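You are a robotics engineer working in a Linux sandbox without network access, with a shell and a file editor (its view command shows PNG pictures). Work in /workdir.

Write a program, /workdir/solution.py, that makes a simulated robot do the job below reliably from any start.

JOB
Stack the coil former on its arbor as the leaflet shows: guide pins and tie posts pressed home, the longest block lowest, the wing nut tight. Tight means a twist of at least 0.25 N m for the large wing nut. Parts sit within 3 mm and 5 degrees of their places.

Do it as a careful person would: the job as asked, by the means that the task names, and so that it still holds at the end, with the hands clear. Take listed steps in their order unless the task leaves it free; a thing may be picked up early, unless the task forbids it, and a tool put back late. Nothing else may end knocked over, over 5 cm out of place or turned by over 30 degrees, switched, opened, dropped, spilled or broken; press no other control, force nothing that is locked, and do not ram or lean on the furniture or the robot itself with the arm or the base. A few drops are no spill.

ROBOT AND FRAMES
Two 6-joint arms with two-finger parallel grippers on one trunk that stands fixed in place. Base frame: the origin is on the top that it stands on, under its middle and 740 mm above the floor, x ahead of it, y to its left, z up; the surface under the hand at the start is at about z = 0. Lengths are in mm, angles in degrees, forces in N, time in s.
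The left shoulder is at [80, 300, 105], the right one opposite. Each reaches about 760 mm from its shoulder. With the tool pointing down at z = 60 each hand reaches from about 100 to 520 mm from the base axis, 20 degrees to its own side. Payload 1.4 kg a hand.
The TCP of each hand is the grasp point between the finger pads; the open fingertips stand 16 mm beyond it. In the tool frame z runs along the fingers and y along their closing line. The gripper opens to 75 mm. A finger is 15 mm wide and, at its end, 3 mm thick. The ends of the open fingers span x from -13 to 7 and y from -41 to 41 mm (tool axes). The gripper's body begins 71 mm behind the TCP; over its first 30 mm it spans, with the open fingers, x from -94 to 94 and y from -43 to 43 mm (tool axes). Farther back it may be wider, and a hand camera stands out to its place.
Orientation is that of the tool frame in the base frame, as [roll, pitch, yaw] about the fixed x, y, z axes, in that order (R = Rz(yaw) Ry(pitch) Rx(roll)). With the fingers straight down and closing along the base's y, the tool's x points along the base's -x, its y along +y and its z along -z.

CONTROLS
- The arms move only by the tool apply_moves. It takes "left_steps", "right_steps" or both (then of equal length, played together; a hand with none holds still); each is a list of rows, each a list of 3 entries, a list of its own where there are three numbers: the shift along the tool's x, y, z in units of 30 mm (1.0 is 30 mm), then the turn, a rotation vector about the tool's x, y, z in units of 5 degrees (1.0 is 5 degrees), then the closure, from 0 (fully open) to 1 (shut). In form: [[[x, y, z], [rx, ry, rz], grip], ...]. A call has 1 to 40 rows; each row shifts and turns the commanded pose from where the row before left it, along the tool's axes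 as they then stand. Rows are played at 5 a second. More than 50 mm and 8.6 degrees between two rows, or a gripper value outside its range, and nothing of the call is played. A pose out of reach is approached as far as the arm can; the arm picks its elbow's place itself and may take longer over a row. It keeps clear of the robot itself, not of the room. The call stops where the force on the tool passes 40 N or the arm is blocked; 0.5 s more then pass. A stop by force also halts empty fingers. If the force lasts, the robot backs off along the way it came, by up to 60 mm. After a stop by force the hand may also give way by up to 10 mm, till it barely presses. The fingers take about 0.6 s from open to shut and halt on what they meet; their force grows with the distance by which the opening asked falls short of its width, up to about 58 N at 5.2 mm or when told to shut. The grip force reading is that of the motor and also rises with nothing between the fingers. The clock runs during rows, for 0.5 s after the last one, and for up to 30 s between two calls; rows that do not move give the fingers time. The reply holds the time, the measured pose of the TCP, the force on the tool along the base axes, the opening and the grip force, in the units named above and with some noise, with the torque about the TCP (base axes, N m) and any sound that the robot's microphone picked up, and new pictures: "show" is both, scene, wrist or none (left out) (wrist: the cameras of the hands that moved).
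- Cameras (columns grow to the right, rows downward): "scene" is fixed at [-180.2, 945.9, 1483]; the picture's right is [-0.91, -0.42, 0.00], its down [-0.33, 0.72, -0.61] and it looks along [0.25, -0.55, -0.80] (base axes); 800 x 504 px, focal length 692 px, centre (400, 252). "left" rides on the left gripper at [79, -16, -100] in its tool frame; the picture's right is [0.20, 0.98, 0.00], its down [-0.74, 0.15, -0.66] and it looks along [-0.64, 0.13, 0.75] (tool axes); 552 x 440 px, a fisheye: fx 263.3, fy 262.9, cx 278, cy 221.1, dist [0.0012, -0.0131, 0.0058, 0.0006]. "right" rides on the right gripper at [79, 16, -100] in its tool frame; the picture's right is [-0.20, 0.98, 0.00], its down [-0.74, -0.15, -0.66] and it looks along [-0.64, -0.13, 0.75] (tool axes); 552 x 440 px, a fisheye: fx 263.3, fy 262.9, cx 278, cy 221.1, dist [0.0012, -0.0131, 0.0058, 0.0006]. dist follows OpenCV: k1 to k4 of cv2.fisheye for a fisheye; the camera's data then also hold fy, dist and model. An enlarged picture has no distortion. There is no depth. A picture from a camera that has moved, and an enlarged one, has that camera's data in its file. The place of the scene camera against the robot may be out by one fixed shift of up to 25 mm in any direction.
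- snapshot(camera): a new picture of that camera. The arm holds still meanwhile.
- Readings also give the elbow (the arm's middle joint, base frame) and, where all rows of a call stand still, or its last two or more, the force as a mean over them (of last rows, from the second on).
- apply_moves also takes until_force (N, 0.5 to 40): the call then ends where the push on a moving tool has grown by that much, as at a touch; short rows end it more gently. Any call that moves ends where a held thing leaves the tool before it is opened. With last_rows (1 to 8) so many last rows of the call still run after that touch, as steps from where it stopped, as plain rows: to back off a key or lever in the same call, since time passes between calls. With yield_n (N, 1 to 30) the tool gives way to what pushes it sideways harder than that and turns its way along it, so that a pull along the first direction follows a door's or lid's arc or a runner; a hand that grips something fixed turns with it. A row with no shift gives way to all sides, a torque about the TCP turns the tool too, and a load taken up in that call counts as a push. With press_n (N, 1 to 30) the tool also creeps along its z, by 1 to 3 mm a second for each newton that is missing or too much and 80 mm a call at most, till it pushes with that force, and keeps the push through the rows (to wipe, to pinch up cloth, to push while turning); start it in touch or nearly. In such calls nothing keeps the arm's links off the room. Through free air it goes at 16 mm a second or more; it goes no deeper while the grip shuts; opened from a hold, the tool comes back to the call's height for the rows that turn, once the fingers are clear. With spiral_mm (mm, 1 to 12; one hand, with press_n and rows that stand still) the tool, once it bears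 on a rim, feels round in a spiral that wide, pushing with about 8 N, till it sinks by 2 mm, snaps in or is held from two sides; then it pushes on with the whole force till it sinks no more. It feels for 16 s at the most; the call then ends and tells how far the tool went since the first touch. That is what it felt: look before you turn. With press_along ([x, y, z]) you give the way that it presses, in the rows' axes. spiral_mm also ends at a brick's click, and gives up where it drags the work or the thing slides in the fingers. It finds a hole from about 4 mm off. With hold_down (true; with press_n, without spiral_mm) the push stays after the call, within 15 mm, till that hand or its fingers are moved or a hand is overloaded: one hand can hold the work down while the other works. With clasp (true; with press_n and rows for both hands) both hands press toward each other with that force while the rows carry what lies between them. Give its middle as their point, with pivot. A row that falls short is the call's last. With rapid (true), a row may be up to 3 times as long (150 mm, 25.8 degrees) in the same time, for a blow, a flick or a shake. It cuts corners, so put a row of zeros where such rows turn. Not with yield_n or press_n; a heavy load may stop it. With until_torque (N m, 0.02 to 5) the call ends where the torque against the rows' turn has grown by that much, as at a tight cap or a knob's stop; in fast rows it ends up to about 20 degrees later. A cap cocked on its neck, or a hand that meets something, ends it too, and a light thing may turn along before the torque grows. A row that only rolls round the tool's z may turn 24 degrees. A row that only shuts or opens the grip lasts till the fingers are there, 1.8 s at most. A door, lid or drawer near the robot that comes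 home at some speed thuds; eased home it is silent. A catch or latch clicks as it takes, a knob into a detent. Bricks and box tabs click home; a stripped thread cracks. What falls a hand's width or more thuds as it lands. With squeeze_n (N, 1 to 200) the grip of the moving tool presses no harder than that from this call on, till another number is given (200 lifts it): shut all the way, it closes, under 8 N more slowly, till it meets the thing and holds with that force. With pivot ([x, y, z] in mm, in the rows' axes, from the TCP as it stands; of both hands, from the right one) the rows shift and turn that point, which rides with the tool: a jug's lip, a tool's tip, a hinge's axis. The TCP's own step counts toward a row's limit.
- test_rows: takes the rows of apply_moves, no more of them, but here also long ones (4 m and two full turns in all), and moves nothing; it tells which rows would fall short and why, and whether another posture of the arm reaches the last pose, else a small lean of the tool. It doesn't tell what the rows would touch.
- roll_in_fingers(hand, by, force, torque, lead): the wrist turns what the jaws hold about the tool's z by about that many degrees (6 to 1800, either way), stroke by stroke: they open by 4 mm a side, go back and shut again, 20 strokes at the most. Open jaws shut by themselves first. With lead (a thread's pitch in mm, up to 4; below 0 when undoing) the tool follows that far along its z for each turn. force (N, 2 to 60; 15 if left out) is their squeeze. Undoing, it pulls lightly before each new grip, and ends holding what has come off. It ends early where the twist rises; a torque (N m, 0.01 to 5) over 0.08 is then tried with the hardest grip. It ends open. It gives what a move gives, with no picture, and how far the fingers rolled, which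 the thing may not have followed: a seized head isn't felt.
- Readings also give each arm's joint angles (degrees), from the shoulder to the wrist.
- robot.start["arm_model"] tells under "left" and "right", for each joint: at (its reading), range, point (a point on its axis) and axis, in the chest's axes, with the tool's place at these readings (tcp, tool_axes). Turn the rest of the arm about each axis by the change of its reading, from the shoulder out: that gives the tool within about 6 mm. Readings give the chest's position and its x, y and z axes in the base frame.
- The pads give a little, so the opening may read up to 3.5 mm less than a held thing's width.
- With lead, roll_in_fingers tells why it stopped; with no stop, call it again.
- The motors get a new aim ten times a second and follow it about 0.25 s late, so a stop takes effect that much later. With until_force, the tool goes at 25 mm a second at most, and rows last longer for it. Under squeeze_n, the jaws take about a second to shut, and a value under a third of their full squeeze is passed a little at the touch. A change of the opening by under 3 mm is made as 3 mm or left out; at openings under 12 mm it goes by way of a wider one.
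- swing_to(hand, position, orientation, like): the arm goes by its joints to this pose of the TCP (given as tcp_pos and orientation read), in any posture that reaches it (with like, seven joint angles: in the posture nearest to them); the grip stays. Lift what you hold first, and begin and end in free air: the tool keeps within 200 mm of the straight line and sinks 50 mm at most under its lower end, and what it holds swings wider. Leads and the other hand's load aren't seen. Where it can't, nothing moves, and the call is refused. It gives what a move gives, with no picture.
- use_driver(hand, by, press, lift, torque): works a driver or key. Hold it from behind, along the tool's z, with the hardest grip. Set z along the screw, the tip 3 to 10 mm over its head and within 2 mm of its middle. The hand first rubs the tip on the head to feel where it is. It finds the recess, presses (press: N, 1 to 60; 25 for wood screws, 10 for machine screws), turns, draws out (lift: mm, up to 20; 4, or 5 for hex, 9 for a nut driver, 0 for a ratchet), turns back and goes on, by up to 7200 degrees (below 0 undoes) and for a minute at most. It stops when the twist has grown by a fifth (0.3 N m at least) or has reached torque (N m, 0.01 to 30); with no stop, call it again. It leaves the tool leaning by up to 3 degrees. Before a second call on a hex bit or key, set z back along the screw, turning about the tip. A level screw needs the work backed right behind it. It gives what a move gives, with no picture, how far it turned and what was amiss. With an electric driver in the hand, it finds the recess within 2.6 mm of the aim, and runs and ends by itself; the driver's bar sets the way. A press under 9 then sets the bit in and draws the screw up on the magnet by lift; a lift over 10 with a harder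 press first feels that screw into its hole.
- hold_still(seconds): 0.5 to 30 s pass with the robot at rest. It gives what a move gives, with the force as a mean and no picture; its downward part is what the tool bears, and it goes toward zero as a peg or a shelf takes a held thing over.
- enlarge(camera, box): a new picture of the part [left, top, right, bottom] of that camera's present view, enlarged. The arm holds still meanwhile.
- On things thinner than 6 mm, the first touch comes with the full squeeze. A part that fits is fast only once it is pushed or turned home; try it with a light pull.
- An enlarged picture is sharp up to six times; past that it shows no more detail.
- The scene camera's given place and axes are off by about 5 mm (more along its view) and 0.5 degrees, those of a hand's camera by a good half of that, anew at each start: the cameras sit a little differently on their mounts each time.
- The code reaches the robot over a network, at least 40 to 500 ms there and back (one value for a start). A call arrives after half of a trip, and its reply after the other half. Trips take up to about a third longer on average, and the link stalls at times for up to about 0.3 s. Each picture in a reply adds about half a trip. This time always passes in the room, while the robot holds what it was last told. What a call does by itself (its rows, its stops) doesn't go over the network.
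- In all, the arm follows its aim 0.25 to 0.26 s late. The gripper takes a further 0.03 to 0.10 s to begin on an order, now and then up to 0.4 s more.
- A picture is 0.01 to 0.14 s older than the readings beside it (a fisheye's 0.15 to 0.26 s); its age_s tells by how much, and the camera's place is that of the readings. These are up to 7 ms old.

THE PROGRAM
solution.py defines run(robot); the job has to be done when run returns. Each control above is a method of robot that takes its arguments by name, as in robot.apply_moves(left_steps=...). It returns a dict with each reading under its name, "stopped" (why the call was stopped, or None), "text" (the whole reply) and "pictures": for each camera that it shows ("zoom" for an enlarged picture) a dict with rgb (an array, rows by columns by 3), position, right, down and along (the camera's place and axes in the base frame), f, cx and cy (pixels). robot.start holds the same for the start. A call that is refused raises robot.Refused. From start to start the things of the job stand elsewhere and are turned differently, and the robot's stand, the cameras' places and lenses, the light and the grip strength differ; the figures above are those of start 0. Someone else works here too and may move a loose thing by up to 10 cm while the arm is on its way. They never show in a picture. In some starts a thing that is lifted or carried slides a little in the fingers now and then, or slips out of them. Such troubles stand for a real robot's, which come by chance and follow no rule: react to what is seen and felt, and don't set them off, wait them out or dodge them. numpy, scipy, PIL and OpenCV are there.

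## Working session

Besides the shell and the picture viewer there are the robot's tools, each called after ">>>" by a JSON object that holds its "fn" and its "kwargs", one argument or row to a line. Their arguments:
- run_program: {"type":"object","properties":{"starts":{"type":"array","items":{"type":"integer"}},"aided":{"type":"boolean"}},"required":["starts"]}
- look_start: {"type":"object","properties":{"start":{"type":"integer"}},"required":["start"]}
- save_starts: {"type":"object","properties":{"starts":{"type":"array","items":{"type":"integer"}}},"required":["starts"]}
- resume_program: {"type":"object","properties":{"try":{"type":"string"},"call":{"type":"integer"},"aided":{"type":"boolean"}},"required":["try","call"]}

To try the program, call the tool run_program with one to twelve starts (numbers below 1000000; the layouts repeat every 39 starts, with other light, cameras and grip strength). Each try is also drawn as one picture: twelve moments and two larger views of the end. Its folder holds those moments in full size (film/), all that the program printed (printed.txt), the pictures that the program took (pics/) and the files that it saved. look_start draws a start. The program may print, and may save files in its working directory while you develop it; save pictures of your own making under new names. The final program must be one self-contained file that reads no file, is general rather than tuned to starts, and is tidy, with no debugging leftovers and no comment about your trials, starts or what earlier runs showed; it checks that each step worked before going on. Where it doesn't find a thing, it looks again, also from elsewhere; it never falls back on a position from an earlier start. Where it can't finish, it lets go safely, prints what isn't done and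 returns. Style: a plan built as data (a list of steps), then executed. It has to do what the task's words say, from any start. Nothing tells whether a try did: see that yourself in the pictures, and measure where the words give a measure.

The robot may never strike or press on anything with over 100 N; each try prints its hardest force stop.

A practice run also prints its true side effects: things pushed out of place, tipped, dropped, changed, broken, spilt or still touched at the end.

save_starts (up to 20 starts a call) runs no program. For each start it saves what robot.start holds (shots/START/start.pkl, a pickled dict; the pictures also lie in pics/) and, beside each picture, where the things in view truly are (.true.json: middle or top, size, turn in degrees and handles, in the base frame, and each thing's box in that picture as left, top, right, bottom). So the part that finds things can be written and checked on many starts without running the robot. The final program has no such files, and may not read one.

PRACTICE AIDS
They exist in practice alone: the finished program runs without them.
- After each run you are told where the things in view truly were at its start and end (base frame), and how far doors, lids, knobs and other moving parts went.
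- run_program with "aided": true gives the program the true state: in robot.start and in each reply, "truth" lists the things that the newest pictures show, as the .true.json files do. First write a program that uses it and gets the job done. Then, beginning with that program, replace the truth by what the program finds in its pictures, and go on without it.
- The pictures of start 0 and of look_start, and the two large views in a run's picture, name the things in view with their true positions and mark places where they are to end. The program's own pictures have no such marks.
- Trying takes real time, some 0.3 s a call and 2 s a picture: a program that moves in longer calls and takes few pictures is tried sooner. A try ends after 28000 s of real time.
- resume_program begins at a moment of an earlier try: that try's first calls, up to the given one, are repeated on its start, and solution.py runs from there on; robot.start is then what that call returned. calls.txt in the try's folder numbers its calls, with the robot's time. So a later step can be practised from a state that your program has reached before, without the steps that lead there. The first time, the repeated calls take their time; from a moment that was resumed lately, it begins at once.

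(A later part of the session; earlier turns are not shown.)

```bash
cd /workdir; cat src/80_handling.py
```

```text
# ---------------------------------------------------------------------------------------------------- handling

IN_HAND = (2, 0.7, 2, 1, 4, 1)          # how far a held thing may be from where it was, in the tool frame
POOR = -15.0                            # a grip that rates lower is worth a detour


class Handler(World):
    """Takes parts up and brings them to the arbor."""

    def spare(self, kind):
        """The things of this kind that are known and not yet in place."""
        return [thing for thing in self.all(kind) if thing.pose is not None and not thing.placed]

    def holder(self):
        return next((hand for hand in self.hands if hand.held), None)

    def depth(self, step, pose):
        """How far past the step's rim a part at this pose has gone onto the arbor; zero if it is elsewhere."""
        x, y, z = where(inverse(self.arbor.pose @ shift(step.x)) @ pose)
        return max(step.rim - z, 0.0) if math.hypot(x, y) < 8 and z > step.home - 8 else 0.0

    @contextlib.contextmanager
    def foreseeing(self, steps):
        """Plan as if these steps were done."""
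        parts = [Thing(step.kind, self.arbor.pose @ shift(step.x, 0, step.home), True) for step in steps]
        self.things += parts
        try:
            yield
        finally:
            self.things = [thing for thing in self.things if thing not in parts]

    def choose(self, step):
        """The best grip on a part for this step, of those that also suit the arbor."""
        things = [thing for thing in self.spare(step.kind) if self.depth(step, thing.pose)] or self.spare(step.kind)
        whim = np.random.default_rng(self.setbacks)
        options = []
        for hand in self.hands:
            space = self.room(hand, things)
            options += [(plan_placing(space, self.arbor.pose, step, grip).rating - norm(where(grip)[:2]) / 3
                         + whim.uniform(0, 3 * self.setbacks), hand, grip) for grip in step.kind.grips]
        spaces = {(hand, thing): picking_space(self, hand, thing, [thing]) for hand in self.hands for thing in things}
        best = Grasp(-np.inf)
        for rating, hand, grip in sorted(options, key=lambda option: -option[0]):
            for thing in things if rating + 15 > best.rating else ():
                grasp = plan_picking(spaces[hand, thing], thing, grip, max(ABOVE, self.depth(step, thing.pose) + 10))
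                grasp.rating += rating - norm(thing.middle - arm_base(hand.side)) / 40
                best = max(best, grasp, key=lambda grasp: grasp.rating)
        return best

    def look_again(self, hand, thing):
        """Bring a loose thing's pose up to date from close by; it is lost if it should show and doesn't."""
        view, blockers = self.closeup(hand, thing.middle, 170), self.blockers(thing)
        if thing.kind is PIN and thing.pose[Z, Z] > 0.9:
            found = self.locate_pin(thing.pose, view, blockers, 9)
        else:
            found = self.locate(thing.kind, thing.pose, view, blockers, 0.48)
        if not found and view.expect(thing.kind.shape, thing.pose, blockers)[3] < 0.6:
            return
        if not found:
            self.mislay(thing)
            raise Setback(f"the {thing.kind.name} is no longer where it was")
        thing.pose = found.pose

    def mislay(self, thing):
        """Forget where a thing is; with a pin that stood in its block, also the block and the other pin."""
        block = self.all(PIN_BLOCK)[0]
        self.last_seen = thing.middle
        if thing.kind is PIN and block.pose is not None and norm(where(thing.pose) - where(block.pose)) < 32:
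            for each in (block, *self.spare(PIN)):
                each.pose = None
        thing.pose = None

    def hover(self, grasp):
        """Look at the thing from above its grip; returns the tool's pose for the grip."""
        if grasp.hand is None:
            raise Setback("the part does not lie where it can be gripped")
        hand, thing, kind = grasp.hand, grasp.thing, grasp.thing.kind
        self.park(hand.partner)
        planned = thing.pose @ grasp.grip
        self.go(hand, hand.model.joints(shift(z=ABOVE) @ planned), grasp.opening)
        self.look_again(hand, thing)
        tools = thing.pose @ spins(kind) @ grasp.grip
        tool = tools[np.argmin(abs(tools - planned)[:, :3, :3].sum((1, 2)))]
        if strides(np.array([planned, tool]))[0] > 40 or norm(where(tool) - where(planned)) > 10:
            raise Setback(f"the {kind.name} lies otherwise than it did")
        return tool

    def shove(self, grasp):
        """Push a thing along the table with the shut fingertips."""
        hand, thing, tool = grasp.hand, grasp.thing, self.hover(grasp)
        hand.prepare_grip(0)
        hand.line(shift(z=20) @ tool, tool, pace=GENTLE, free=False)
        push = deflection(hand.joints, hand.side, (0, 0, -5 * thing.kind.is_flat), where(tool))
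        if (hand.pose - tool)[Z, 3] < 8:
            thing.pose, tool = grasp.shove @ [thing.pose, tool]
            hand.line(tool, pace=GENTLE, free=False, strain=push)
        hand.line(shift(z=ABOVE) @ tool, free=False)
        hand.grip(grasp.opening)
        self.look_again(hand, thing)

    def seize(self, grasp):
        """Go down to the thing and shut the fingers on it."""
        hand, thing, lane = grasp.hand, grasp.thing, self.hover(grasp)
        tool = lane @ shift(*grasp.sidestep)
        hand.line(*shift(z=(20, 15, 15)) @ [lane, lane, tool], tool, pace=GENTLE, free=not any(grasp.sidestep))
        if norm(where(hand.pose) - where(tool)) > 1.8:
            hand.line(tool)
        hand.grip(0)
        if not thing.kind.width - 4.5 < hand.opening < (grasp.width + grasp.opening) / 2:
            hand.prepare_grip(grasp.opening)
            hand.line(shift(z=ABOVE) @ tool)
            self.mislay(thing)
            raise Setback(f"the fingers did not close well on the {thing.kind.name}")
        hand.held, hand.hold, hand.snapped = thing, inverse(tool) @ thing.pose, False
        return hand

    def slide(self, hand, start, rise):
        """Move the load straight up or down from a pose, in stages so that the arm is not wound up if it catches;
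        returns whether it got there."""
        for stage in np.linspace(0, rise, math.ceil(abs(rise) / 22) + 1)[1:]:
            tool = shift(z=stage) @ start @ inverse(hand.hold)
            for _ in range(3):
                hand.line(tool, pace=GENTLE, free=False, rest=0)
                self.check_grip(hand)
                if (tool - hand.pose)[Z, 3] * np.sign(rise) < 7:
                    break
                hand.relax()
                hand.line(shift(z=-28 * np.sign(rise)) @ tool, pace=GENTLE, free=False, rest=0)
            else:
                return False
        return True

    def lift(self, hand, step):
        """Raise the load off the table, or off the arbor, and see how it sits in the fingers."""
        depth = self.depth(step, hand.load)
        if depth and not self.slide(hand, hand.load, depth + 10):
            self.let_go(hand)
            raise Setback(f"the {step.kind.name} sticks on the arbor")
        if bottom(step.kind, hand.load) < 35:
            hand.line(shift(z=ABOVE) @ hand.pose)
        self.sight_load(hand)

    def check_grip(self, hand):
        if hand.has_dropped:
            raise Setback(f"the {hand.held.kind.name} slipped out of the fingers")

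    def true_view(self, hand, point, span, frame):
        """An enlarged view whose pose is corrected by the arbor: first with all that is on it, then by itself."""
        view, arbor = self.closeup(hand, point, span), self.arbor.pose
        placed = [thing for thing in self.things if thing.placed and thing.kind is not NUT]
        slack, depths = 3.5, (0, -9, 9)
        view.doubt = np.diag(np.repeat((slack, 0.4), 3) ** 2)
        for parts, tilt in ((placed, 0.01), ([], 0.4)):
            shape = assembled(*((part.kind, *where(inverse(arbor) @ part.pose)[::2].round()) for part in parts))
            blockers, spread = self.blockers(self.arbor, *parts), np.repeat((slack, tilt), 3)
            guesses = align(shape, shift(*np.outer(view.pose[:3, Z], depths)) @ arbor, 2.7 * slack, [view], blockers)
            found = best_of(fit(shape, arbor, frame, spread, [view], blockers, guess=guess) for guess in guesses)
            if found.support > 0.4:
                correction, slack, depths = arbor @ inverse(found.pose), 0.8, (0,)
                view.pose = correction @ view.pose
                view.doubt = inverse(found.rows.T @ found.rows + np.diag(1 / spread ** 2)) + 0.3 ** 2 * np.eye(6)
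                hand.model.offset = hand.model.offset + where(correction @ frame - frame)
        return view

    def sight_load(self, hand, watched=False):
        """See how the thing sits in the fingers; with the other hand watching, against the arbor."""
        self.check_grip(hand)
        kind = hand.held.kind
        middle = carry(hand.load, kind.shape.middle)
        views = ([self.true_view(each, middle, 150, hand.pose) for each in self.hands] if watched
                 else [self.closeup(hand, middle, 150)])
        fits, blockers = [], self.blockers(hand.held)
        for slack, enough in ((1, 0.6), (3, 0.4)):
            tilts = np.arange(-4 * slack, 4 * slack + 1) * 70 / kind.shape.radius
            rolls = np.arange(1 - slack, slack) * 10 if kind is NUT else (0,)
            depths = (0,) if watched or kind is NUT else np.arange(1 - slack, slack, 2) * 3
            guesses = [shift(*views[0].pose[:3, Z] * depth) @ hand.pose @ turn(Y, tilt) @ hand.hold @ turn(Z, roll)
                       for tilt in tilts[abs(tilts) < 12 * slack] for roll in rolls for depth in depths]
            spread = np.multiply(IN_HAND, [slack, 1, slack, len(rolls), slack, len(rolls)])
            fits.append(join(kind.shape, hand.load, hand.pose, spread, views, guesses, 3 * slack, blockers))
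            found = best_of(fits)
            if found.support > enough:
                hand.hold = inverse(hand.pose) @ found.pose
                return
        raise Setback(f"the {kind.name} does not show well in the fingers")

    def withdraw(self, hand, distance=55.0):
        """Take the open fingers away from what they are round: upward or backward, whichever has more room."""
        space, ways = Space(self, hand, floor=0), []
        for share in np.linspace(0, 1, 5):
            way = unit((1 - share) * np.array([0, 0, 1.0]) - share * hand.pose[:3, Z])
            path = hand.model.joints(shift(*np.outer(way, np.linspace(0, distance, 8)[1:])) @ hand.pose)
            path = path[np.minimum.accumulate(leeway(path)) > 1]
            gaps = np.array([space.clearance(joints, hand.opening) for joints in path])
            ways.append((np.where(gaps < 2, 20 * (gaps - 2), 5 + gaps.clip(max=10)).sum(), path))
        hand.follow([hand.joints, *max(ways, key=lambda way: way[0])[1]], SLOW)

    def let_go(self, hand):
        thing = hand.held
        thing.pose, hand.held = hand.load, None
        hand.prepare_grip(min(hand.opening + 14, OPEN))
        return thing

    def put_down(self, hand, pose):
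        thing, tool = hand.held, pose @ inverse(hand.hold)
        self.park(hand.partner)
        self.go(hand, hand.model.joints(shift(z=ABOVE) @ tool))
        self.check_grip(hand)
        hand.line(shift(z=-2) @ tool, pace=GENTLE, free=False)
        self.let_go(hand).pose = shift(z=-bottom(thing.kind, pose)) @ pose
        hand.line(shift(z=ABOVE) @ tool)
        self.look_again(hand, thing)

    def move_out(self, grasp, step, earlier=()):
        """Lay a part where it can be gripped well for its step, also once the earlier steps are done."""
        if grasp.shove is not None:
            return self.shove(grasp)
        hand = self.seize(grasp)
        hand.line(shift(z=ABOVE) @ hand.pose)
        self.check_grip(hand)
        with self.foreseeing(earlier):
            pose = plan_regrasp(self, hand, step)
        self.put_down(hand, pose)

    def move_in_time(self, step, earlier):
        """Move the step's parts away from the arbor if the earlier steps would leave little room to grip them."""
        if self.holder():
            self.put_down(self.holder(), plan_regrasp(self, self.holder(), step))
        if self.lost(step.kind):
            raise Setback(f"the {step.kind.name} is not found")
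        for thing in self.spare(step.kind):
            if norm(thing.middle - where(self.arbor.pose)) < 220:
                with self.foreseeing(earlier):
                    later = plan_moving(self, thing).rating
                now = plan_freeing(self, thing) if later < CRAMPED else Grasp(later)
                if now.rating > later + 2:
                    self.move_out(now, step, earlier)

    def make_room(self, step, grasp):
        """Move a part for this step into the open if that is much easier than this grasp; returns whether it was."""
        lying = [thing for thing in self.spare(step.kind) if thing.middle[Z] < 40]
        rough = max((plan_freeing(self, thing) for thing in lying), key=lambda way: way.rating, default=grasp)
        if rough.rating > grasp.rating + 25:
            self.move_out(rough, step)
            return True
        if grasp.hand is None and lying:
            self.mislay(lying[0])
            raise Setback(f"no {step.kind.name} lies within reach")
        return False

    def fetch(self, step):
        """Get the step's part into a hand that can seat it; returns the hand and how."""
        for _ in range(5):
            hand = self.holder()
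            if hand is None:
                grasp = self.choose(step)
                if grasp.rating < POOR and self.make_room(step, grasp):
                    continue
                hand = self.seize(grasp)
            self.lift(hand, step)
            placing = plan_placing(self.room(hand), self.arbor.pose, step, inverse(hand.hold))
            if placing.seat is not None:
                return hand, placing
            self.put_down(hand, plan_regrasp(self, hand, step))
        raise Setback(f"the {step.kind.name} was not got into a good grip")

    def watch(self, hand, target, postures):
        """Put the other hand's camera where it sees the target from another side than this hand's does.

        This hand is going to take the postures, the first of them while it is watched.
        """
        watcher = hand.partner
        tool = hand.model.tool(postures[0])
        own = unit(target - where(tool @ hand.model.lens()))
        blockers = self.bodies() + [(hand.shape, shift(z=rise) @ tool, 3) for rise in (-3, 15)]
        space = Space(self, watcher, others=[hand.joints, *postures])
        steep = (30, 48, 14)[self.setbacks % 3]
        posture = space.vantage(target, (180, 215, 250, 300), lambda joints, sight: (
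            abs(steepness(sight) - steep) + 50 * abs(sight @ own) + 0.05 * norm(joints - watcher.joints)), blockers)
        self.go(watcher, posture, OPEN)
```

```bash
cd /workdir; cat src/85_steps.py src/90_plan.py
```

```text
# -------------------------------------------------------------------------------------------- seating the parts

HOLE_DEPTH = 10.0
PIN_TOPS = 108 - HOLE_DEPTH
THREAD = 99.0                           # the height at which the thread takes the nut
TIGHT = 0.55                            # N m: well over what is asked, as the arm's friction is in the reading
STALL = 0.3
STROKE = 97.0                           # as far as a hand can swing round the nut
PITCH = 1.5


def height(hand, seat):
    """How far the hand's load is above its seat."""
    return (inverse(seat) @ hand.load)[Z, 3]


def off_centre(hand, seat):
    return norm(where(inverse(seat) @ hand.load)[:2])


def holding_at(hand, seat, heights):
    """The tool's poses that have the load so far above its seat."""
    return shift(z=heights) @ seat @ inverse(hand.hold)


def dip(hand, seat, rim, depth, sway):
    """Lift the load clear of a rim and lower it so far past it.  The wrist sways first, which frees sticking joints."""
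    tools = holding_at(hand, seat, rim + np.array([10, 3, -depth]))
    axis = joint_axes(links(hand.joints, hand.side), hand.side)[4] @ tools[0, :3, :3]
    hand.line(tools[0] @ twist([0, 0, 0, *sway * axis]), *tools[1:], pace=GENTLE, free=False, rest=1)


def rub(hand, seat, radius):
    """Slide the load round in a narrowing spiral under a light push, so that it drops past what it has caught on."""
    share, level = np.linspace(0, 1, 57), height(hand, seat)
    reach, angle = radius * np.minimum(7 * share, 1.1 * (1 - share)), 7 * math.pi * share
    tools = shift(reach * np.cos(angle), reach * np.sin(angle)) @ holding_at(hand, seat, level - 1)
    strain = deflection(hand.joints, hand.side, (0, 0, -3), carry(seat, (0, 0, level)))
    hand.follow(hand.model.joints(tools), radius / 2.5, free=False, strain=strain, rest=0)
    hand.push(holding_at(hand, seat, height(hand, seat)), (0, 0, 0), where(seat))


def swing(hand, axis, tool, angles, pace, rest=0, **options):
    """Take the hand round an axis from one angle to another, which count from this pose of the tool."""
    path = hand.model.joints(about(axis, np.linspace(*angles, 10)[1:]) @ tool)
    hand.follow(path, pace, free=False, rest=rest, rapid=pace > TRAVEL, **options)


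def stroke(hand, axis, tool, start, briskly, enough):
    """Grip the nut at the start angle and turn it toward zero; where it stalls, go on bit by bit up to enough torque.

    Returns the angle and the torque reached, and whether the fingers kept a proper hold.
    """
    if start < STROKE - 8:
        swing(hand, axis, tool, (STROKE, start), TRAVEL)
    hand.prepare_grip(0)
    try:
        swing(hand, axis, tool, (start, 0), BRISK if briskly else 14, until_torque=STALL)
        end, trials = 0, 0
    except Setback:
        end, trials = yaw_of(hand.pose @ inverse(tool)), 3
    while end > -17 and abs(hand.torque[Z]) < enough and (trials > 0 or abs(hand.torque[Z]) > 0.6 * STALL):
        end, trials = end - np.clip((enough + 0.15 - abs(hand.torque[Z])) / STIFFNESS[-1] / RAD, 1.5, 3), trials - 1
        with contextlib.suppress(Setback):
            hand.follow([hand.model.joints(about(axis, end) @ tool)], free=False, rest=0)
    torque, has_held = abs(hand.torque[Z]), hand.opening > 15
    with contextlib.suppress(Setback):
        hand.relax()
    hand.prepare_grip(OPEN)
    return end, torque, has_held


class Builder(Handler):
    """Seats the parts on the arbor."""

    def present(self, step):
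        """Fetch the step's part and hold it over its seat, in sight of both cameras."""
        hand, placing = self.fetch(step)
        seat = placing.seat
        above = hand.model.joints(holding_at(hand, seat, step.rim + np.array([25, 18, 10])))
        self.park(hand.partner)
        self.go(hand, above[np.argmax(np.minimum(leeway(above), 3))])
        self.check_grip(hand)
        way_down = hand.model.joints(holding_at(hand, seat, np.linspace(step.rim, placing.low, 4)))
        self.watch(hand, carry(seat, (0, 0, step.rim + 5)), way_down)
        self.sight_load(hand, watched=True)
        return hand, placing

    def enter_hole(self, hand, seat):
        """Lower a pin or a post into the mouth of its hole; where it catches, rub it in, or lift it and aim anew."""
        def is_seen_inside():
            self.sight_load(hand, watched=True)
            return height(hand, seat) < -1.5 and off_centre(hand, seat) < 1.3

        for attempt in range(6):
            dip(hand, seat, 0, 5, 3 * (-1) ** attempt)
            if hand.snapped or is_seen_inside():
                return
            level = height(hand, seat)
            if off_centre(hand, seat) < 2 or attempt % 2:
                rub(hand, seat, 3)
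                if hand.snapped or height(hand, seat) < level - 4.5 or is_seen_inside() or off_centre(hand, seat) < 0.6:
                    return
        raise Setback(f"the {hand.held.kind.name} does not go into its hole")

    def pass_rim(self, hand, seat, rim):
        """Lower the load over the end of the shaft, or of the pins, which may lean; where it catches, aim anew."""
        whim = np.random.default_rng(self.setbacks)
        for attempt in range(10):
            if rim == SHAFT:
                dip(hand, seat @ shift(*whim.normal(0, 0.1 * attempt, 2)), rim, 11, 3 * (-1) ** attempt)
            else:
                dip(hand, seat @ turn(Z, attempt // 2 * 2.2 * (-1) ** attempt), rim, 11, 0)
            self.check_grip(hand)
            if height(hand, seat) > rim - 6 and attempt % 4 == 3:
                rub(hand, seat, 3)
            if height(hand, seat) < rim - 6:
                return
            if attempt % 2 == 0:
                dip(hand, seat, rim, -2.5, 0)
                self.sight_load(hand, watched=True)
        raise Setback(f"the {hand.held.kind.name} does not go on")

    def sight_seated(self, thing, seat, heights, hands, enough=0.4):
        """See how high, and how far turned, a part sits on the arbor; returns the height."""
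        kind, shape = thing.kind, thing.kind.shape
        target = carry(seat, shape.middle + (0, 0, np.mean(heights)))
        views = [self.true_view(hand, target, 130 + np.ptp(heights), shift(*target)) for hand in hands]
        guesses = []
        for level in heights:
            turns_freely = kind is NUT or abs(level - PIN_TOPS) < 2
            guesses += [shift(z=level) @ seat @ turn(Z, by)
                        for by in (np.arange(-90, 90, 250 / shape.radius) if turns_freely else (0,))]
        start, spread = shift(z=np.mean(heights)) @ seat, (0.7, 0.7, 5 + np.ptp(heights), 2, 2, 200)
        found = join(shape, start, shift(*target), spread, views, guesses, 2, self.blockers(thing))
        if found.support < enough:
            raise Setback(f"the {kind.name} does not show on the arbor")
        thing.pose = found.pose
        return (inverse(seat) @ found.pose)[Z, 3]

    def is_home(self, thing, seat, step, start, enough=0.4):
        """Whether a part that was let go at the height start now sits where it should."""
        heights = np.arange(step.home - 2, max(start, step.home) + 3, 2.5)
        thing.placed = self.sight_seated(thing, seat, heights, self.hands, enough) < step.home + step.slack
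        if thing.placed and thing.kind is not NUT:
            thing.pose = shift(z=step.home) @ seat
        return thing.placed

    def leave(self, hand, step, seat):
        """Let the load go; unless it has snapped home, see that it has sunk to its place."""
        thing, start = hand.held, height(hand, seat)
        self.let_go(hand).pose = shift(z=step.home) @ seat
        thing.placed = hand.snapped
        self.withdraw(hand)
        if not thing.placed and not self.is_home(thing, seat, step, start):
            raise Setback(f"the {step.kind.name} sits too high")

    def press_in(self, step):
        """Set a pin or a post in its hole, and press harder and harder till it is heard to snap home."""
        hand = self.holder()
        if not hand and any(self.depth(step, thing.pose) > 1 for thing in self.spare(step.kind)):
            hand = self.seize(self.choose(step))
        elif not (hand and hand.snapped):
            hand, placing = self.present(step)
            self.enter_hole(hand, placing.seat)
        seat = shift(*carry(self.arbor.pose, (step.x, 0, 0))) @ turn(Z, yaw_of(hand.load))
        pressed = holding_at(hand, seat, step.home)
        for force in (9, 18, 26, 34):
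            if not hand.snapped:
                hand.push(pressed, (0, 0, -force), where(seat))
        hand.push(pressed, (0, 0, 0), where(seat))
        if not hand.snapped:
            raise Setback(f"the {step.kind.name} does not snap in")
        self.leave(hand, step, seat)

    def stack(self, step):
        """Thread a part over the shaft, and over the guide pins if it goes so low, and lower it to its place."""
        hand, placing = self.present(step)
        for rim in (SHAFT, PIN_TOPS):
            if rim > step.home:
                self.pass_rim(hand, placing.seat, rim)
        level = height(hand, placing.seat)
        if level > placing.low + 3:
            self.slide(hand, shift(z=level) @ placing.seat, placing.low + 1 - level)
        self.leave(hand, step, placing.seat)

    def inspect_seat(self, thing, step):
        """Look from two sides whether a part is on the step's seat; it is lost if it doesn't show there."""
        seat = self.arbor.pose @ shift(step.x)
        target = carry(seat, (0, 0, step.home + 2 * step.kind.shape.middle[Z] + 2))
        thing.pose, self.last_seen = None, target
        for hand in self.hands:
            self.park(hand)
        for hand in self.hands:
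            with contextlib.suppress(Setback):
                self.go(hand, Space(self, hand).vantage(target, (220, 260, 300), lambda joints, sight: (
                    abs(steepness(sight) - 25 - 5 * self.setbacks) + 0.05 * norm(joints - REST)), self.bodies()), OPEN)
        with contextlib.suppress(Setback):
            self.is_home(thing, seat, step, step.rim, enough=0.5)

    def free(self, hand):
        """Get an empty hand away from whatever it is round or next to."""
        if hand.closure == 1:
            hand.prepare_grip(min(hand.opening + 14, OPEN))
        if Space(self, hand, floor=0).clearance(hand.joints, hand.opening) < 8:
            self.withdraw(hand)

    def recover(self, step):
        """After a setback: ease the arms, get the empty hands clear, and find out where the step's parts are."""
        for hand in self.hands:
            hand.relax()
            if hand.has_dropped:
                self.mislay(self.let_go(hand))
            if not hand.held:
                self.free(hand)
        hand = self.holder()
        if hand:
            if self.setbacks % (6 if step.kind is PIN else 3) == 0 and not self.depth(step, hand.load):
                self.put_down(hand, plan_regrasp(self, hand, step))
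            return
        doubtful = [thing for thing in self.spare(step.kind) if self.depth(step, thing.pose)]
        if self.last_seen is not None and norm((self.last_seen - carry(self.arbor.pose, (step.x, 0, 0)))[:2]) < 30:
            doubtful += self.lost(step.kind)
        if doubtful:
            self.inspect_seat(doubtful[0], step)
        if self.lost(step.kind):
            self.find_lost()

    def plan_turning(self, nut, step):
        """The hand that turns the nut, and its pose at the end of a stroke for a nut at height zero."""
        axis = self.arbor.pose
        headings, leans = grid(np.arange(0, 360, 10), np.arange(10, 56, 5))
        tools = shift(*where(axis)) @ shift(z=20) @ turn(Z, headings) @ [pinch(lean, 5) for lean in leans]
        moves = np.vstack([about(axis, *grid(np.linspace(-20, STROKE + 3, 4), (step.home, THREAD + 2))),
                           about(axis, [STROKE / 2], THREAD + 25)])
        bonus = np.random.default_rng(self.setbacks).uniform(0, 3 * self.setbacks, len(leans)) - abs(leans - 20) / 2
        ways = {hand: self.room(hand, [nut]).best_way(tools, moves, OPEN, bonus) for hand in self.hands}
        hand = max(ways, key=lambda hand: ways[hand][0])
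        if ways[hand][1] is None:
            raise Setback("no hand has room to turn the nut")
        return hand, tools[ways[hand][1]]

    def screw_down(self, step):
        """Turn the nut tight in strokes of about a quarter turn, gripping its neck and its wings' tips by turns."""
        nut, axis = self.all(NUT)[0], self.arbor.pose
        hand, tool = self.plan_turning(nut, step)
        level, stalls, unseen = min((inverse(axis) @ nut.pose)[Z, 3], THREAD), 0, math.inf
        self.park(hand.partner)
        self.go(hand, hand.model.joints(about(axis, STROKE / 2, level + 25) @ tool), OPEN)
        self.true_view(hand, nut.middle, 150, nut.pose)
        hand.line(about(axis, STROKE / 2, level) @ tool)
        end = STROKE / 2
        for _ in range(40):
            start, briskly = STROKE, level > step.home + 0.9 and not stalls
            must_look = unseen >= 3 or not briskly
            swing(hand, axis, shift(z=level) @ tool, (end, STROKE), BRISK if briskly else TRAVEL, rest=2 * must_look)
            if must_look:
                seen = self.sight_seated(nut, axis, level + np.array([-2, 0, 2]), [hand])
                level += 0.3 * np.clip(seen - level, -3, 3)
                start, unseen = min((yaw_of(nut.pose) - yaw_of(tool, Y) - 25) % 90 + 25, STROKE), 0
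            enough = TIGHT - 0.05 * stalls
            end, torque, has_held = stroke(hand, axis, shift(z=level) @ tool, start, briskly, enough)
            level -= PITCH * (start - end) / 360
            unseen += 1 if end == 0 and has_held else math.inf
            if torque >= enough and level < step.home + step.slack:
                return self.withdraw(hand)
            stalls += torque > STALL
            if stalls > 3:
                break
        raise Setback("the nut does not get tight on the stack")

    def retire(self, step):
        """Lay down whatever is still held for this step, and take both hands clear."""
        with contextlib.suppress(Setback):
            if self.holder() and not self.depth(step, self.holder().load):
                self.put_down(self.holder(), plan_regrasp(self, self.holder(), step))
        for hand in self.hands:
            with contextlib.suppress(Setback):
                if hand.held:
                    self.let_go(hand)
                self.free(hand)
                self.park(hand)
# -------------------------------------------------------------------------------------------------------- plan

ATTEMPTS = 12                           # at one step


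def pressed(kind, x):
    return Step(Builder.press_in, kind, x, rim=0, free=-HOLE_DEPTH, home=-HOLE_DEPTH, slack=-math.inf)


def stacked(kind, home):
    return Step(Builder.stack, kind, 0, rim=SHAFT, free=max(home, 70), home=home, slack=2.5)


ASSEMBLY = [
    pressed(PIN, -20), pressed(PIN, 20),
    stacked(PLATE, 0), stacked(RED, 5),
    stacked(PLATE, 17), stacked(YELLOW, 22),
    stacked(PLATE, 34), stacked(GREEN, 39),
    stacked(PLATE, 51), stacked(BLUE, 56),
    stacked(PLATE, 68), stacked(WHITE, 73),
    stacked(PLATE, 85),
    pressed(POST, -70), pressed(POST, 70),
    Step(Builder.stack, NUT, 0, rim=SHAFT, free=109, home=THREAD, slack=8),
    Step(Builder.screw_down, NUT, 0, rim=THREAD, free=90, home=90, slack=2.5),
]
CLEARING = [replace(step, action=functools.partial(Builder.move_in_time, earlier=ASSEMBLY[2:n]))
            for n, step in enumerate(ASSEMBLY[:-1]) if step.kind not in (PIN, PLATE)]
PLAN = ASSEMBLY[:2] + CLEARING + ASSEMBLY[2:]


def carry_out(builder, step):
    """Do one step, trying again in other ways after a setback."""
    placed = lambda: sum(thing.placed for thing in builder.things)
    before = placed()
    for builder.setbacks in range(ATTEMPTS):
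        try:
            if builder.setbacks:
                builder.recover(step)
            if placed() == before:
                step.action(builder, step)
            return
        except (Setback, ValueError, cv2.error) as setback:
            print(f"Setback: {setback}.")
    raise Setback(f"the {step.kind.name} was given up")


def run(robot):
    builder, todo = Builder(robot), list(PLAN)
    try:
        builder.get_ready()
        while todo:
            carry_out(builder, todo[0])
            todo.pop(0)
        print("The coil former is stacked and its nut is tight.")
    except Setback as setback:
        left = [f"{step.action.__name__} {step.kind.name}" for step in ASSEMBLY if any(step is each for each in todo)]
        print(f"Stopped: {setback}. Not done: {', '.join(left)}.")
    builder.retire((todo or PLAN)[0])
```

```bash
cd /workdir; cat src/70_world.py; cat tmp/h2.py
```

```text
# ------------------------------------------------------------------------------------------------------- world

TALLEST, LOWEST_FLIGHT = 120.0, 10.0    # floors for the hands while something is lost, and while nothing is
UNSEEN = Kind("unseen", Shape([box((280, 430), (-260, 260), (110, BASE_TOP + SHAFT)),     # arbor and leaflet
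                               box((530, 570), (-450, 450), (110, 260))], step=20, spacing=20))


def steepness(sight):
    return np.degrees(np.arcsin(-sight[..., Z]))


class World:
    """The two hands and all that is known about the table."""

    def __init__(self, robot):
        self.hands = left, right = Hand(robot, "left"), Hand(robot, "right")
        left.partner, right.partner = right, left
        self.arbor = Thing(ARBOR)
        self.things = [self.arbor, Thing(UNSEEN, np.eye(4))]
        self.things += [Thing(kind) for kind, count in LOOSE.items() for _ in range(count)]
        self.bench = np.array([(-60.0, -420.0), (680.0, 420.0)])
        self.floor = TALLEST            # the hands stay above this
        self.last_seen = None           # where a thing was that has been lost
        self.setbacks = 0               # in the present step; each of them leads to other grips and viewpoints
        self.calibration = Calibration(self.hands, self.arbor)

    def all(self, kind):
        return [thing for thing in self.things if thing.kind is kind]

    def lost(self, kind):
        return [thing for thing in self.all(kind) if thing.pose is None]

    def bodies(self, without=()):
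        """All that stands or lies somewhere, as (shape, pose, allowance)."""
        held = [hand.held for hand in self.hands]
        bodies = [(thing.kind.shape, thing.pose, 0.3 if thing.placed or thing is self.arbor else 2.0)
                  for thing in self.things if thing.pose is not None and thing not in (*without, *held)]
        return bodies + ([] if self.arbor.pose is None else [(SOCKET.shape, self.arbor.pose, -0.5)])

    def blockers(self, *without):
        """All that may hide something from a camera."""
        loads = [(hand.held.kind.shape, hand.load, 1.5) for hand in self.hands
                 if hand.held not in (None, *without)]
        return self.bodies(without) + loads + [(gripper(round(hand.opening)), hand.pose, 1.0) for hand in self.hands]

    def go(self, hand, joints, opening=None):
        """Take a free way to these joint angles, first setting the fingers to the opening if one is given."""
        if opening:
            hand.prepare_grip(opening)
        if abs(joints - hand.joints).max() > 2:
            hand.follow(Space(self, hand).route(joints), CARRY if hand.held else TRAVEL)
            hand.model.offset = np.zeros(3)
        elif hand.grip_is_due:
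            hand.play([hand.aim])
        if not hand.anchored:
            hand.anchor()

    def rest(self, hand):
        """The joint angles in which an arm waits; it swings outward the more the arbor stands on its side."""
        outward = 0 if self.arbor.pose is None else np.clip(15 + hand.side * self.arbor.pose[Y, 3] / 5, 0, 50)
        return REST - [outward, 0, 0, 0, 0, 0]

    def park(self, hand):
        self.go(hand, self.rest(hand))

    def room(self, hand, without=(), floor=0):
        """The space that a hand has to work in while the other waits."""
        return Space(self, hand, without, self.rest(hand.partner), floor)

    def look_at(self, hand, target, distances, cost, blockers=()):
        self.go(hand, Space(self, hand).vantage(np.asarray(target, float), distances, cost, blockers), OPEN)
        return View(hand, hand.picture())

    def closeup(self, hand, point, span):
        """An enlarged view of about so many mm round a point."""
        whole = View(hand, hand.first_picture)
        half = np.clip(span / 2 / norm(point - whole.eye) * whole.picture["f"], 46, 150)
        centre = np.clip(whole.pixels(point), half, np.array(whole.image.shape[1::-1]) - half)
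        return View(hand, hand.picture(np.concatenate([centre - half, centre + half]).round().astype(int).tolist()))

    # -- getting to know the arms

    def sight_fingers(self, view):
        """Learn from the open fingers how the camera sits on its mount."""
        shape = Shape(fingers(view.hand.opening, 2), step=2)
        guesses = [shift(*view.pose[:3, Z] * depth) @ view.tool for depth in range(-8, 9, 2)]
        found = best_of(fit(shape, view.tool, view.pose, ArmModel.SPREAD[9:15], [view], None, guess=guess)
                        for guess in align(shape, guesses, 6, [view], None)[:3])
        if found.support > 0.3:
            self.calibration.add(view, found, of_arbor=False)

    def sight_arbor(self, view, start, doubt, blockers=()):
        """Fit the arbor in the camera's frame; the camera's place and aim are in doubt by so many degrees."""
        tilts = np.linspace(-doubt, doubt, 5 if doubt > 2 else 3 if doubt > 0.5 else 1) * (doubt > 0.5)
        guesses = [start @ turn(X, a) @ turn(Y, b) @ turn(Z, c) for a in tilts for b in tilts for c in tilts[::2]]
        spread = doubt * np.array([4, 4, 4, 1, 1, 1])
        return best_of(fit(ARBOR.shape, start, view.pose, spread, [view], blockers, guess=guess)
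                       for guess in align(ARBOR.shape, guesses, 2 + 7 * doubt, [view], blockers)[:6])

    def find_arbor(self, hand):
        for y in (0, 130, -130, 260, -260, 60, -60):
            view = self.look_at(hand, (360, y, 80), (330, 370, 410, 450),
                                lambda joints, sight: abs(steepness(sight) - 48) + 0.1 * norm(joints - REST))
            for rough in search(ARBOR, view, [], self.bench, 5, spread=(20, 20, 15, 4, 4, 6)):
                if rough.support > 0.4:
                    level = shift(*where(rough.pose)[:2], BASE_TOP) @ turn(Z, yaw_of(rough.pose) % 180)
                    found = self.sight_arbor(view, level, 5)
                    if found.support > 0.72 and found.seen > 0.6:
                        self.arbor.pose = level
                        self.calibration.add(view, found)
                        self.calibration.solve(4)
                        return view
        raise Setback("the arbor was not found")

    def calibrate(self, hand, views):
        """Look at the arbor from postures as unlike as can be, and correct the arm's model by what is seen."""
        def cost(joints, sight):
            unlike = cdist(joints * weights, np.array([REST] + [view.joints for view in views]) * weights).min(1)
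            return np.maximum(abs(steepness(sight) - 42) - 17, 0) * 5 - unlike

        weights = np.array([1, 1, 0.8, 0.6, 0.8, 0.4])
        for _ in range(12):
            self.bench = BENCH + where(self.arbor.pose)[:2]
            with contextlib.suppress(Setback):
                self.go(hand, Space(self, hand).vantage(carry(self.arbor.pose, (0, 0, 45)), (230, 280, 330), cost))
            views.append(View(hand, hand.picture()))
            known = sum(of_arbor for _, of_arbor, *_ in self.calibration.sightings[hand])
            found = self.sight_arbor(views[-1], self.arbor.pose, (6, 4, 3, 2, 1.5, 1)[min(known, 5)])
            if found.support > 0.7:
                self.calibration.add(views[-1], found)
                self.sight_fingers(views[-1])
                self.calibration.solve(3)
                if known >= 6:
                    return views
        raise Setback(f"the {hand.name} camera does not make out the arbor")

    def get_ready(self):
        """Calibrate both arms, and find the leaflet, which leans back behind the arbor, and the parts."""
        left, right = self.hands
        for hand in self.hands:
            hand.anchor()
            self.sight_fingers(View(hand, hand.first_picture))
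        self.park(right)
        views = self.calibrate(left, [self.find_arbor(left)])
        self.park(left)
        views += self.calibrate(right, [])
        self.things.remove(self.all(UNSEEN)[0])
        for view in views:
            view.pose = view.hand.model.camera(view.joints)
        starts = [shift(*where(self.arbor.pose)[:2]) @ shift(x, y) @ turn(Y, 30)
                  for x in (170, 190, 210) for y in range(-100, 101, 25)]
        fits = [fit(LEAFLET.shape, start, shift(*where(start)), (20, 20, 1, 0.3, 1, 5), views, self.bodies(),
                    (12, 10, 7, 4, 2)) for start in starts]
        self.things.append(Thing(LEAFLET, best_of(fits).pose))
        self.find_lost()

    # -- finding the loose things

    def locate(self, kind, pose, view, blockers, enough=0.55):
        """The fit for a thing that should be at this pose, or failing that near it, if the view bears that out."""
        middle, fits = shift(*carry(pose, kind.shape.middle)), []
        spreads = [LYING] if self.last_seen is None else [LYING, LEANING]
        for reach, turns, rises in ((6, (-5, 0, 5), 0), (20, range(-24, 25, 6), (-6, 0, 6))):
            guesses = list(about(middle, *grid(turns, rises)) @ pose)
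            if kind is NUT:
                guesses += guesses_at(kind, (*where(middle)[:2], bottom(kind, pose)))
            fits.append(best_fit(kind, view, guesses, reach, spreads, blockers, 6 if kind is NUT else 3))
            if fits[0].support > 0.7:
                break
        found = best_of(fits)
        if found.support > enough and found.seen > 0.5 and looks_like(kind, view, found.pose, blockers) > 0.2:
            return found
        return None

    def locate_pin(self, pose, view, blockers, reach=3):
        """Likewise for a pin that stands in its block, where it may lean a little."""
        neck = pose @ shift(z=20)
        guesses = [neck @ turn(X, a) @ turn(Y, b) @ shift(z=-20) for a in (-2.5, 0, 2.5) for b in (-2.5, 0, 2.5)]
        spread = (reach / 2, reach / 2, reach / 3, 2.5, 2.5, 0.01)
        found = best_of(fit(PIN.shape, pose, neck, spread, [view], blockers, guess=guess)
                        for guess in align(PIN.shape, guesses, reach, [view], blockers)[:4])
        return found if found.support > 0.55 else None

    def spot(self, kind, view):
        """Give lost things of this kind a place where the view, and a closer one, show them."""
        fallen = self.last_seen is not None
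        on_tray = kind is PLATE and not fallen
        candidates = search(kind, view, self.blockers(), self.bench, len(self.lost(kind)) + 2, RIB_TOP * on_tray)
        if fallen:
            further = search_fallen(kind, view, self.blockers(), self.bench, self.last_seen)
            candidates = itertools.chain(candidates, further)
        for found in candidates:
            blockers = self.blockers()
            middle = carry(found.pose, kind.shape.middle)
            gap = min(shape.distance(carry(inverse(pose), [middle]))[0] for shape, pose, _ in blockers)
            if (found.support < 0.4 or found.seen < 0.6 or gap < (0.5 if fallen else 3)
                    or looks_like(kind, view, found.pose, blockers) < 0.2):
                continue
            if kind.shape.radius < 30 or found.support < 0.8 or kind in LOOKALIKES or fallen:
                close = self.closeup(view.hand, middle, 200)
                found = self.locate(kind, found.pose, close, blockers)
                if found and kind in LOOKALIKES:
                    yaw = yaw_of(found.pose)
                    rivals = [best_fit(rival, close, guesses_at(rival, middle[:2], yaw), 14, [LYING], blockers)
                              for rival in LOOKALIKES if rival is not kind]
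                    if found.support < max([0.65] + [rival.support for rival in rivals]):
                        continue
            if found:
                self.lost(kind)[0].pose = found.pose
                if on_tray:
                    self.things.append(Thing(RIBS, found.pose))
                if not self.lost(kind):
                    return

    def spot_pins(self, view):
        """Give lost pins a place where they stand in their block."""
        block = self.all(PIN_BLOCK)[0].pose
        for x in (-25, 25):
            pose = block @ shift(x, 0, 5)
            taken = any(pin.pose is not None and norm(where(pin.pose) - where(pose)) < 10 for pin in self.all(PIN))
            blockers = self.blockers()
            if self.lost(PIN) and not taken and view.shows(carry(pose, [(0, 0, 40), (0, 0, 108)]), blockers).all():
                found = self.locate_pin(pose, self.closeup(view.hand, carry(pose, (0, 0, 65)), 180), blockers)
                if found:
                    self.lost(PIN)[0].pose = found.pose

    def tall_bodies(self):
        return [body for body in self.bodies() if carry(body[1], body[0].corners)[:, Z].max() > 32]

    def places_near(self, point, radius):
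        """A grid of the places on the table round a point that are free and within reach."""
        cells = box(*(np.arange(low + 30, high - 20, 40) for low, high in self.bench.T), (10,))
        reach = cdist(cells, [arm_base(1), arm_base(-1)]).min(1)
        room = np.min([shape.distance(carry(inverse(pose), cells + (0, 0, up)))
                       for shape, pose, _ in self.tall_bodies() for up in (0, 30)], 0)
        near = norm((cells - point)[:, :2]) < radius
        return cells[near & (reach > 90) & (reach < 680) & (cells[:, X] > 20) & (room > 5)]

    def survey(self, cells, near, steep):
        """Look these places over, down at this angle and outward from a point, till every loose thing is found."""
        tall, unseen = self.tall_bodies(), np.ones(len(cells), bool)
        while unseen.any() and any(self.lost(kind) for kind in LOOSE):
            crowd = (cdist(cells, cells[unseen]) < 170).sum(1)
            best = np.argmax(np.where(unseen, np.sqrt(crowd) - norm((cells - near)[:, :2]) / 90, -np.inf))
            hand = self.hands[int(cells[best, Y] < 0)]
            unseen &= norm(cells - cells[best]) > 50
            try:
                self.floor = TALLEST
                self.park(hand.partner)
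                view = self.look_at(hand, cells[best], (260, 300, 340, 380, 420), lambda joints, sight: (
                    abs(steepness(sight) - steep) + 0.1 * norm(joints - hand.joints)), tall)
            except Setback:
                continue
            finally:
                self.floor = LOWEST_FLIGHT
            for kind in LOOSE:
                if kind is PIN and not self.lost(PIN_BLOCK):
                    self.spot_pins(view)
                if self.lost(kind) and (kind is not PIN or self.last_seen is not None):
                    self.spot(kind, view)
            ring = cells[:, None] + [(40, 0, 0), (-40, 0, 0), (0, 40, 0), (0, -40, 0)]
            clear = view.shows(ring.reshape(-1, 3), []).reshape(-1, 4).all(1)
            unseen &= ~(clear & view.shows(cells, tall) & (unit(view.eye - cells)[:, Z] > 0.65))

    def find_lost(self):
        """Search round where something was last seen, farther with each setback, or else the whole table."""
        near = where(self.arbor.pose) if self.last_seen is None else self.last_seen
        for n, steep in enumerate(np.roll((62, 50, 72), -(self.setbacks // 2))):
            radius = np.inf if self.last_seen is None else 100 if n else 150 * self.setbacks
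            self.survey(self.places_near(near, radius), near, steep)
            self.survey(carry(self.arbor.pose, NOOKS), near, steep)
            if len(self.lost(PIN)) == LOOSE[PIN] and n < 2:
                self.all(PIN_BLOCK)[0].pose = self.all(POST_BLOCK)[0].pose = None


exec(open('/workdir/dev/lib.py').read())
IM=[]
R,W=replay_from('032_start398',15);W.hands[0].anchored=W.hands[1].anchored=True
_l=World.locate
def loc(s,kind,pose,view,B,*a):
    F=_l(s,kind,pose,view,B,*a);print(R.n,'locate',F and (F.support,untwist(F.pose),F.pose[2,2],bottom(kind,F.pose)))
    IM.append(draw(view,[(kind.shape,pose)]+([(kind.shape,F.pose,(0,255,0))] if F else []),2,B,(carry(pose,kind.shape.middle),400)));return F
World.locate=loc
_c=Handler.choose
def ch(s,st):
    g=_c(s,st);print(R.n,'choose',g.rating,g.hand and (g.hand.name,(g.thing.pose@g.grip)[:3].round(2),g.grip[:3].round(2)));return g
Handler.choose=ch
try: carry_out(W,ASSEMBLY[15])
except R.End as e: print(e)
nut=W.all(NUT)[0]
if nut.pose is not None: g=plan_freeing(W,nut);print('free',g.rating)
sheet(IM,'/workdir/tmp/s.png',3,400)
```

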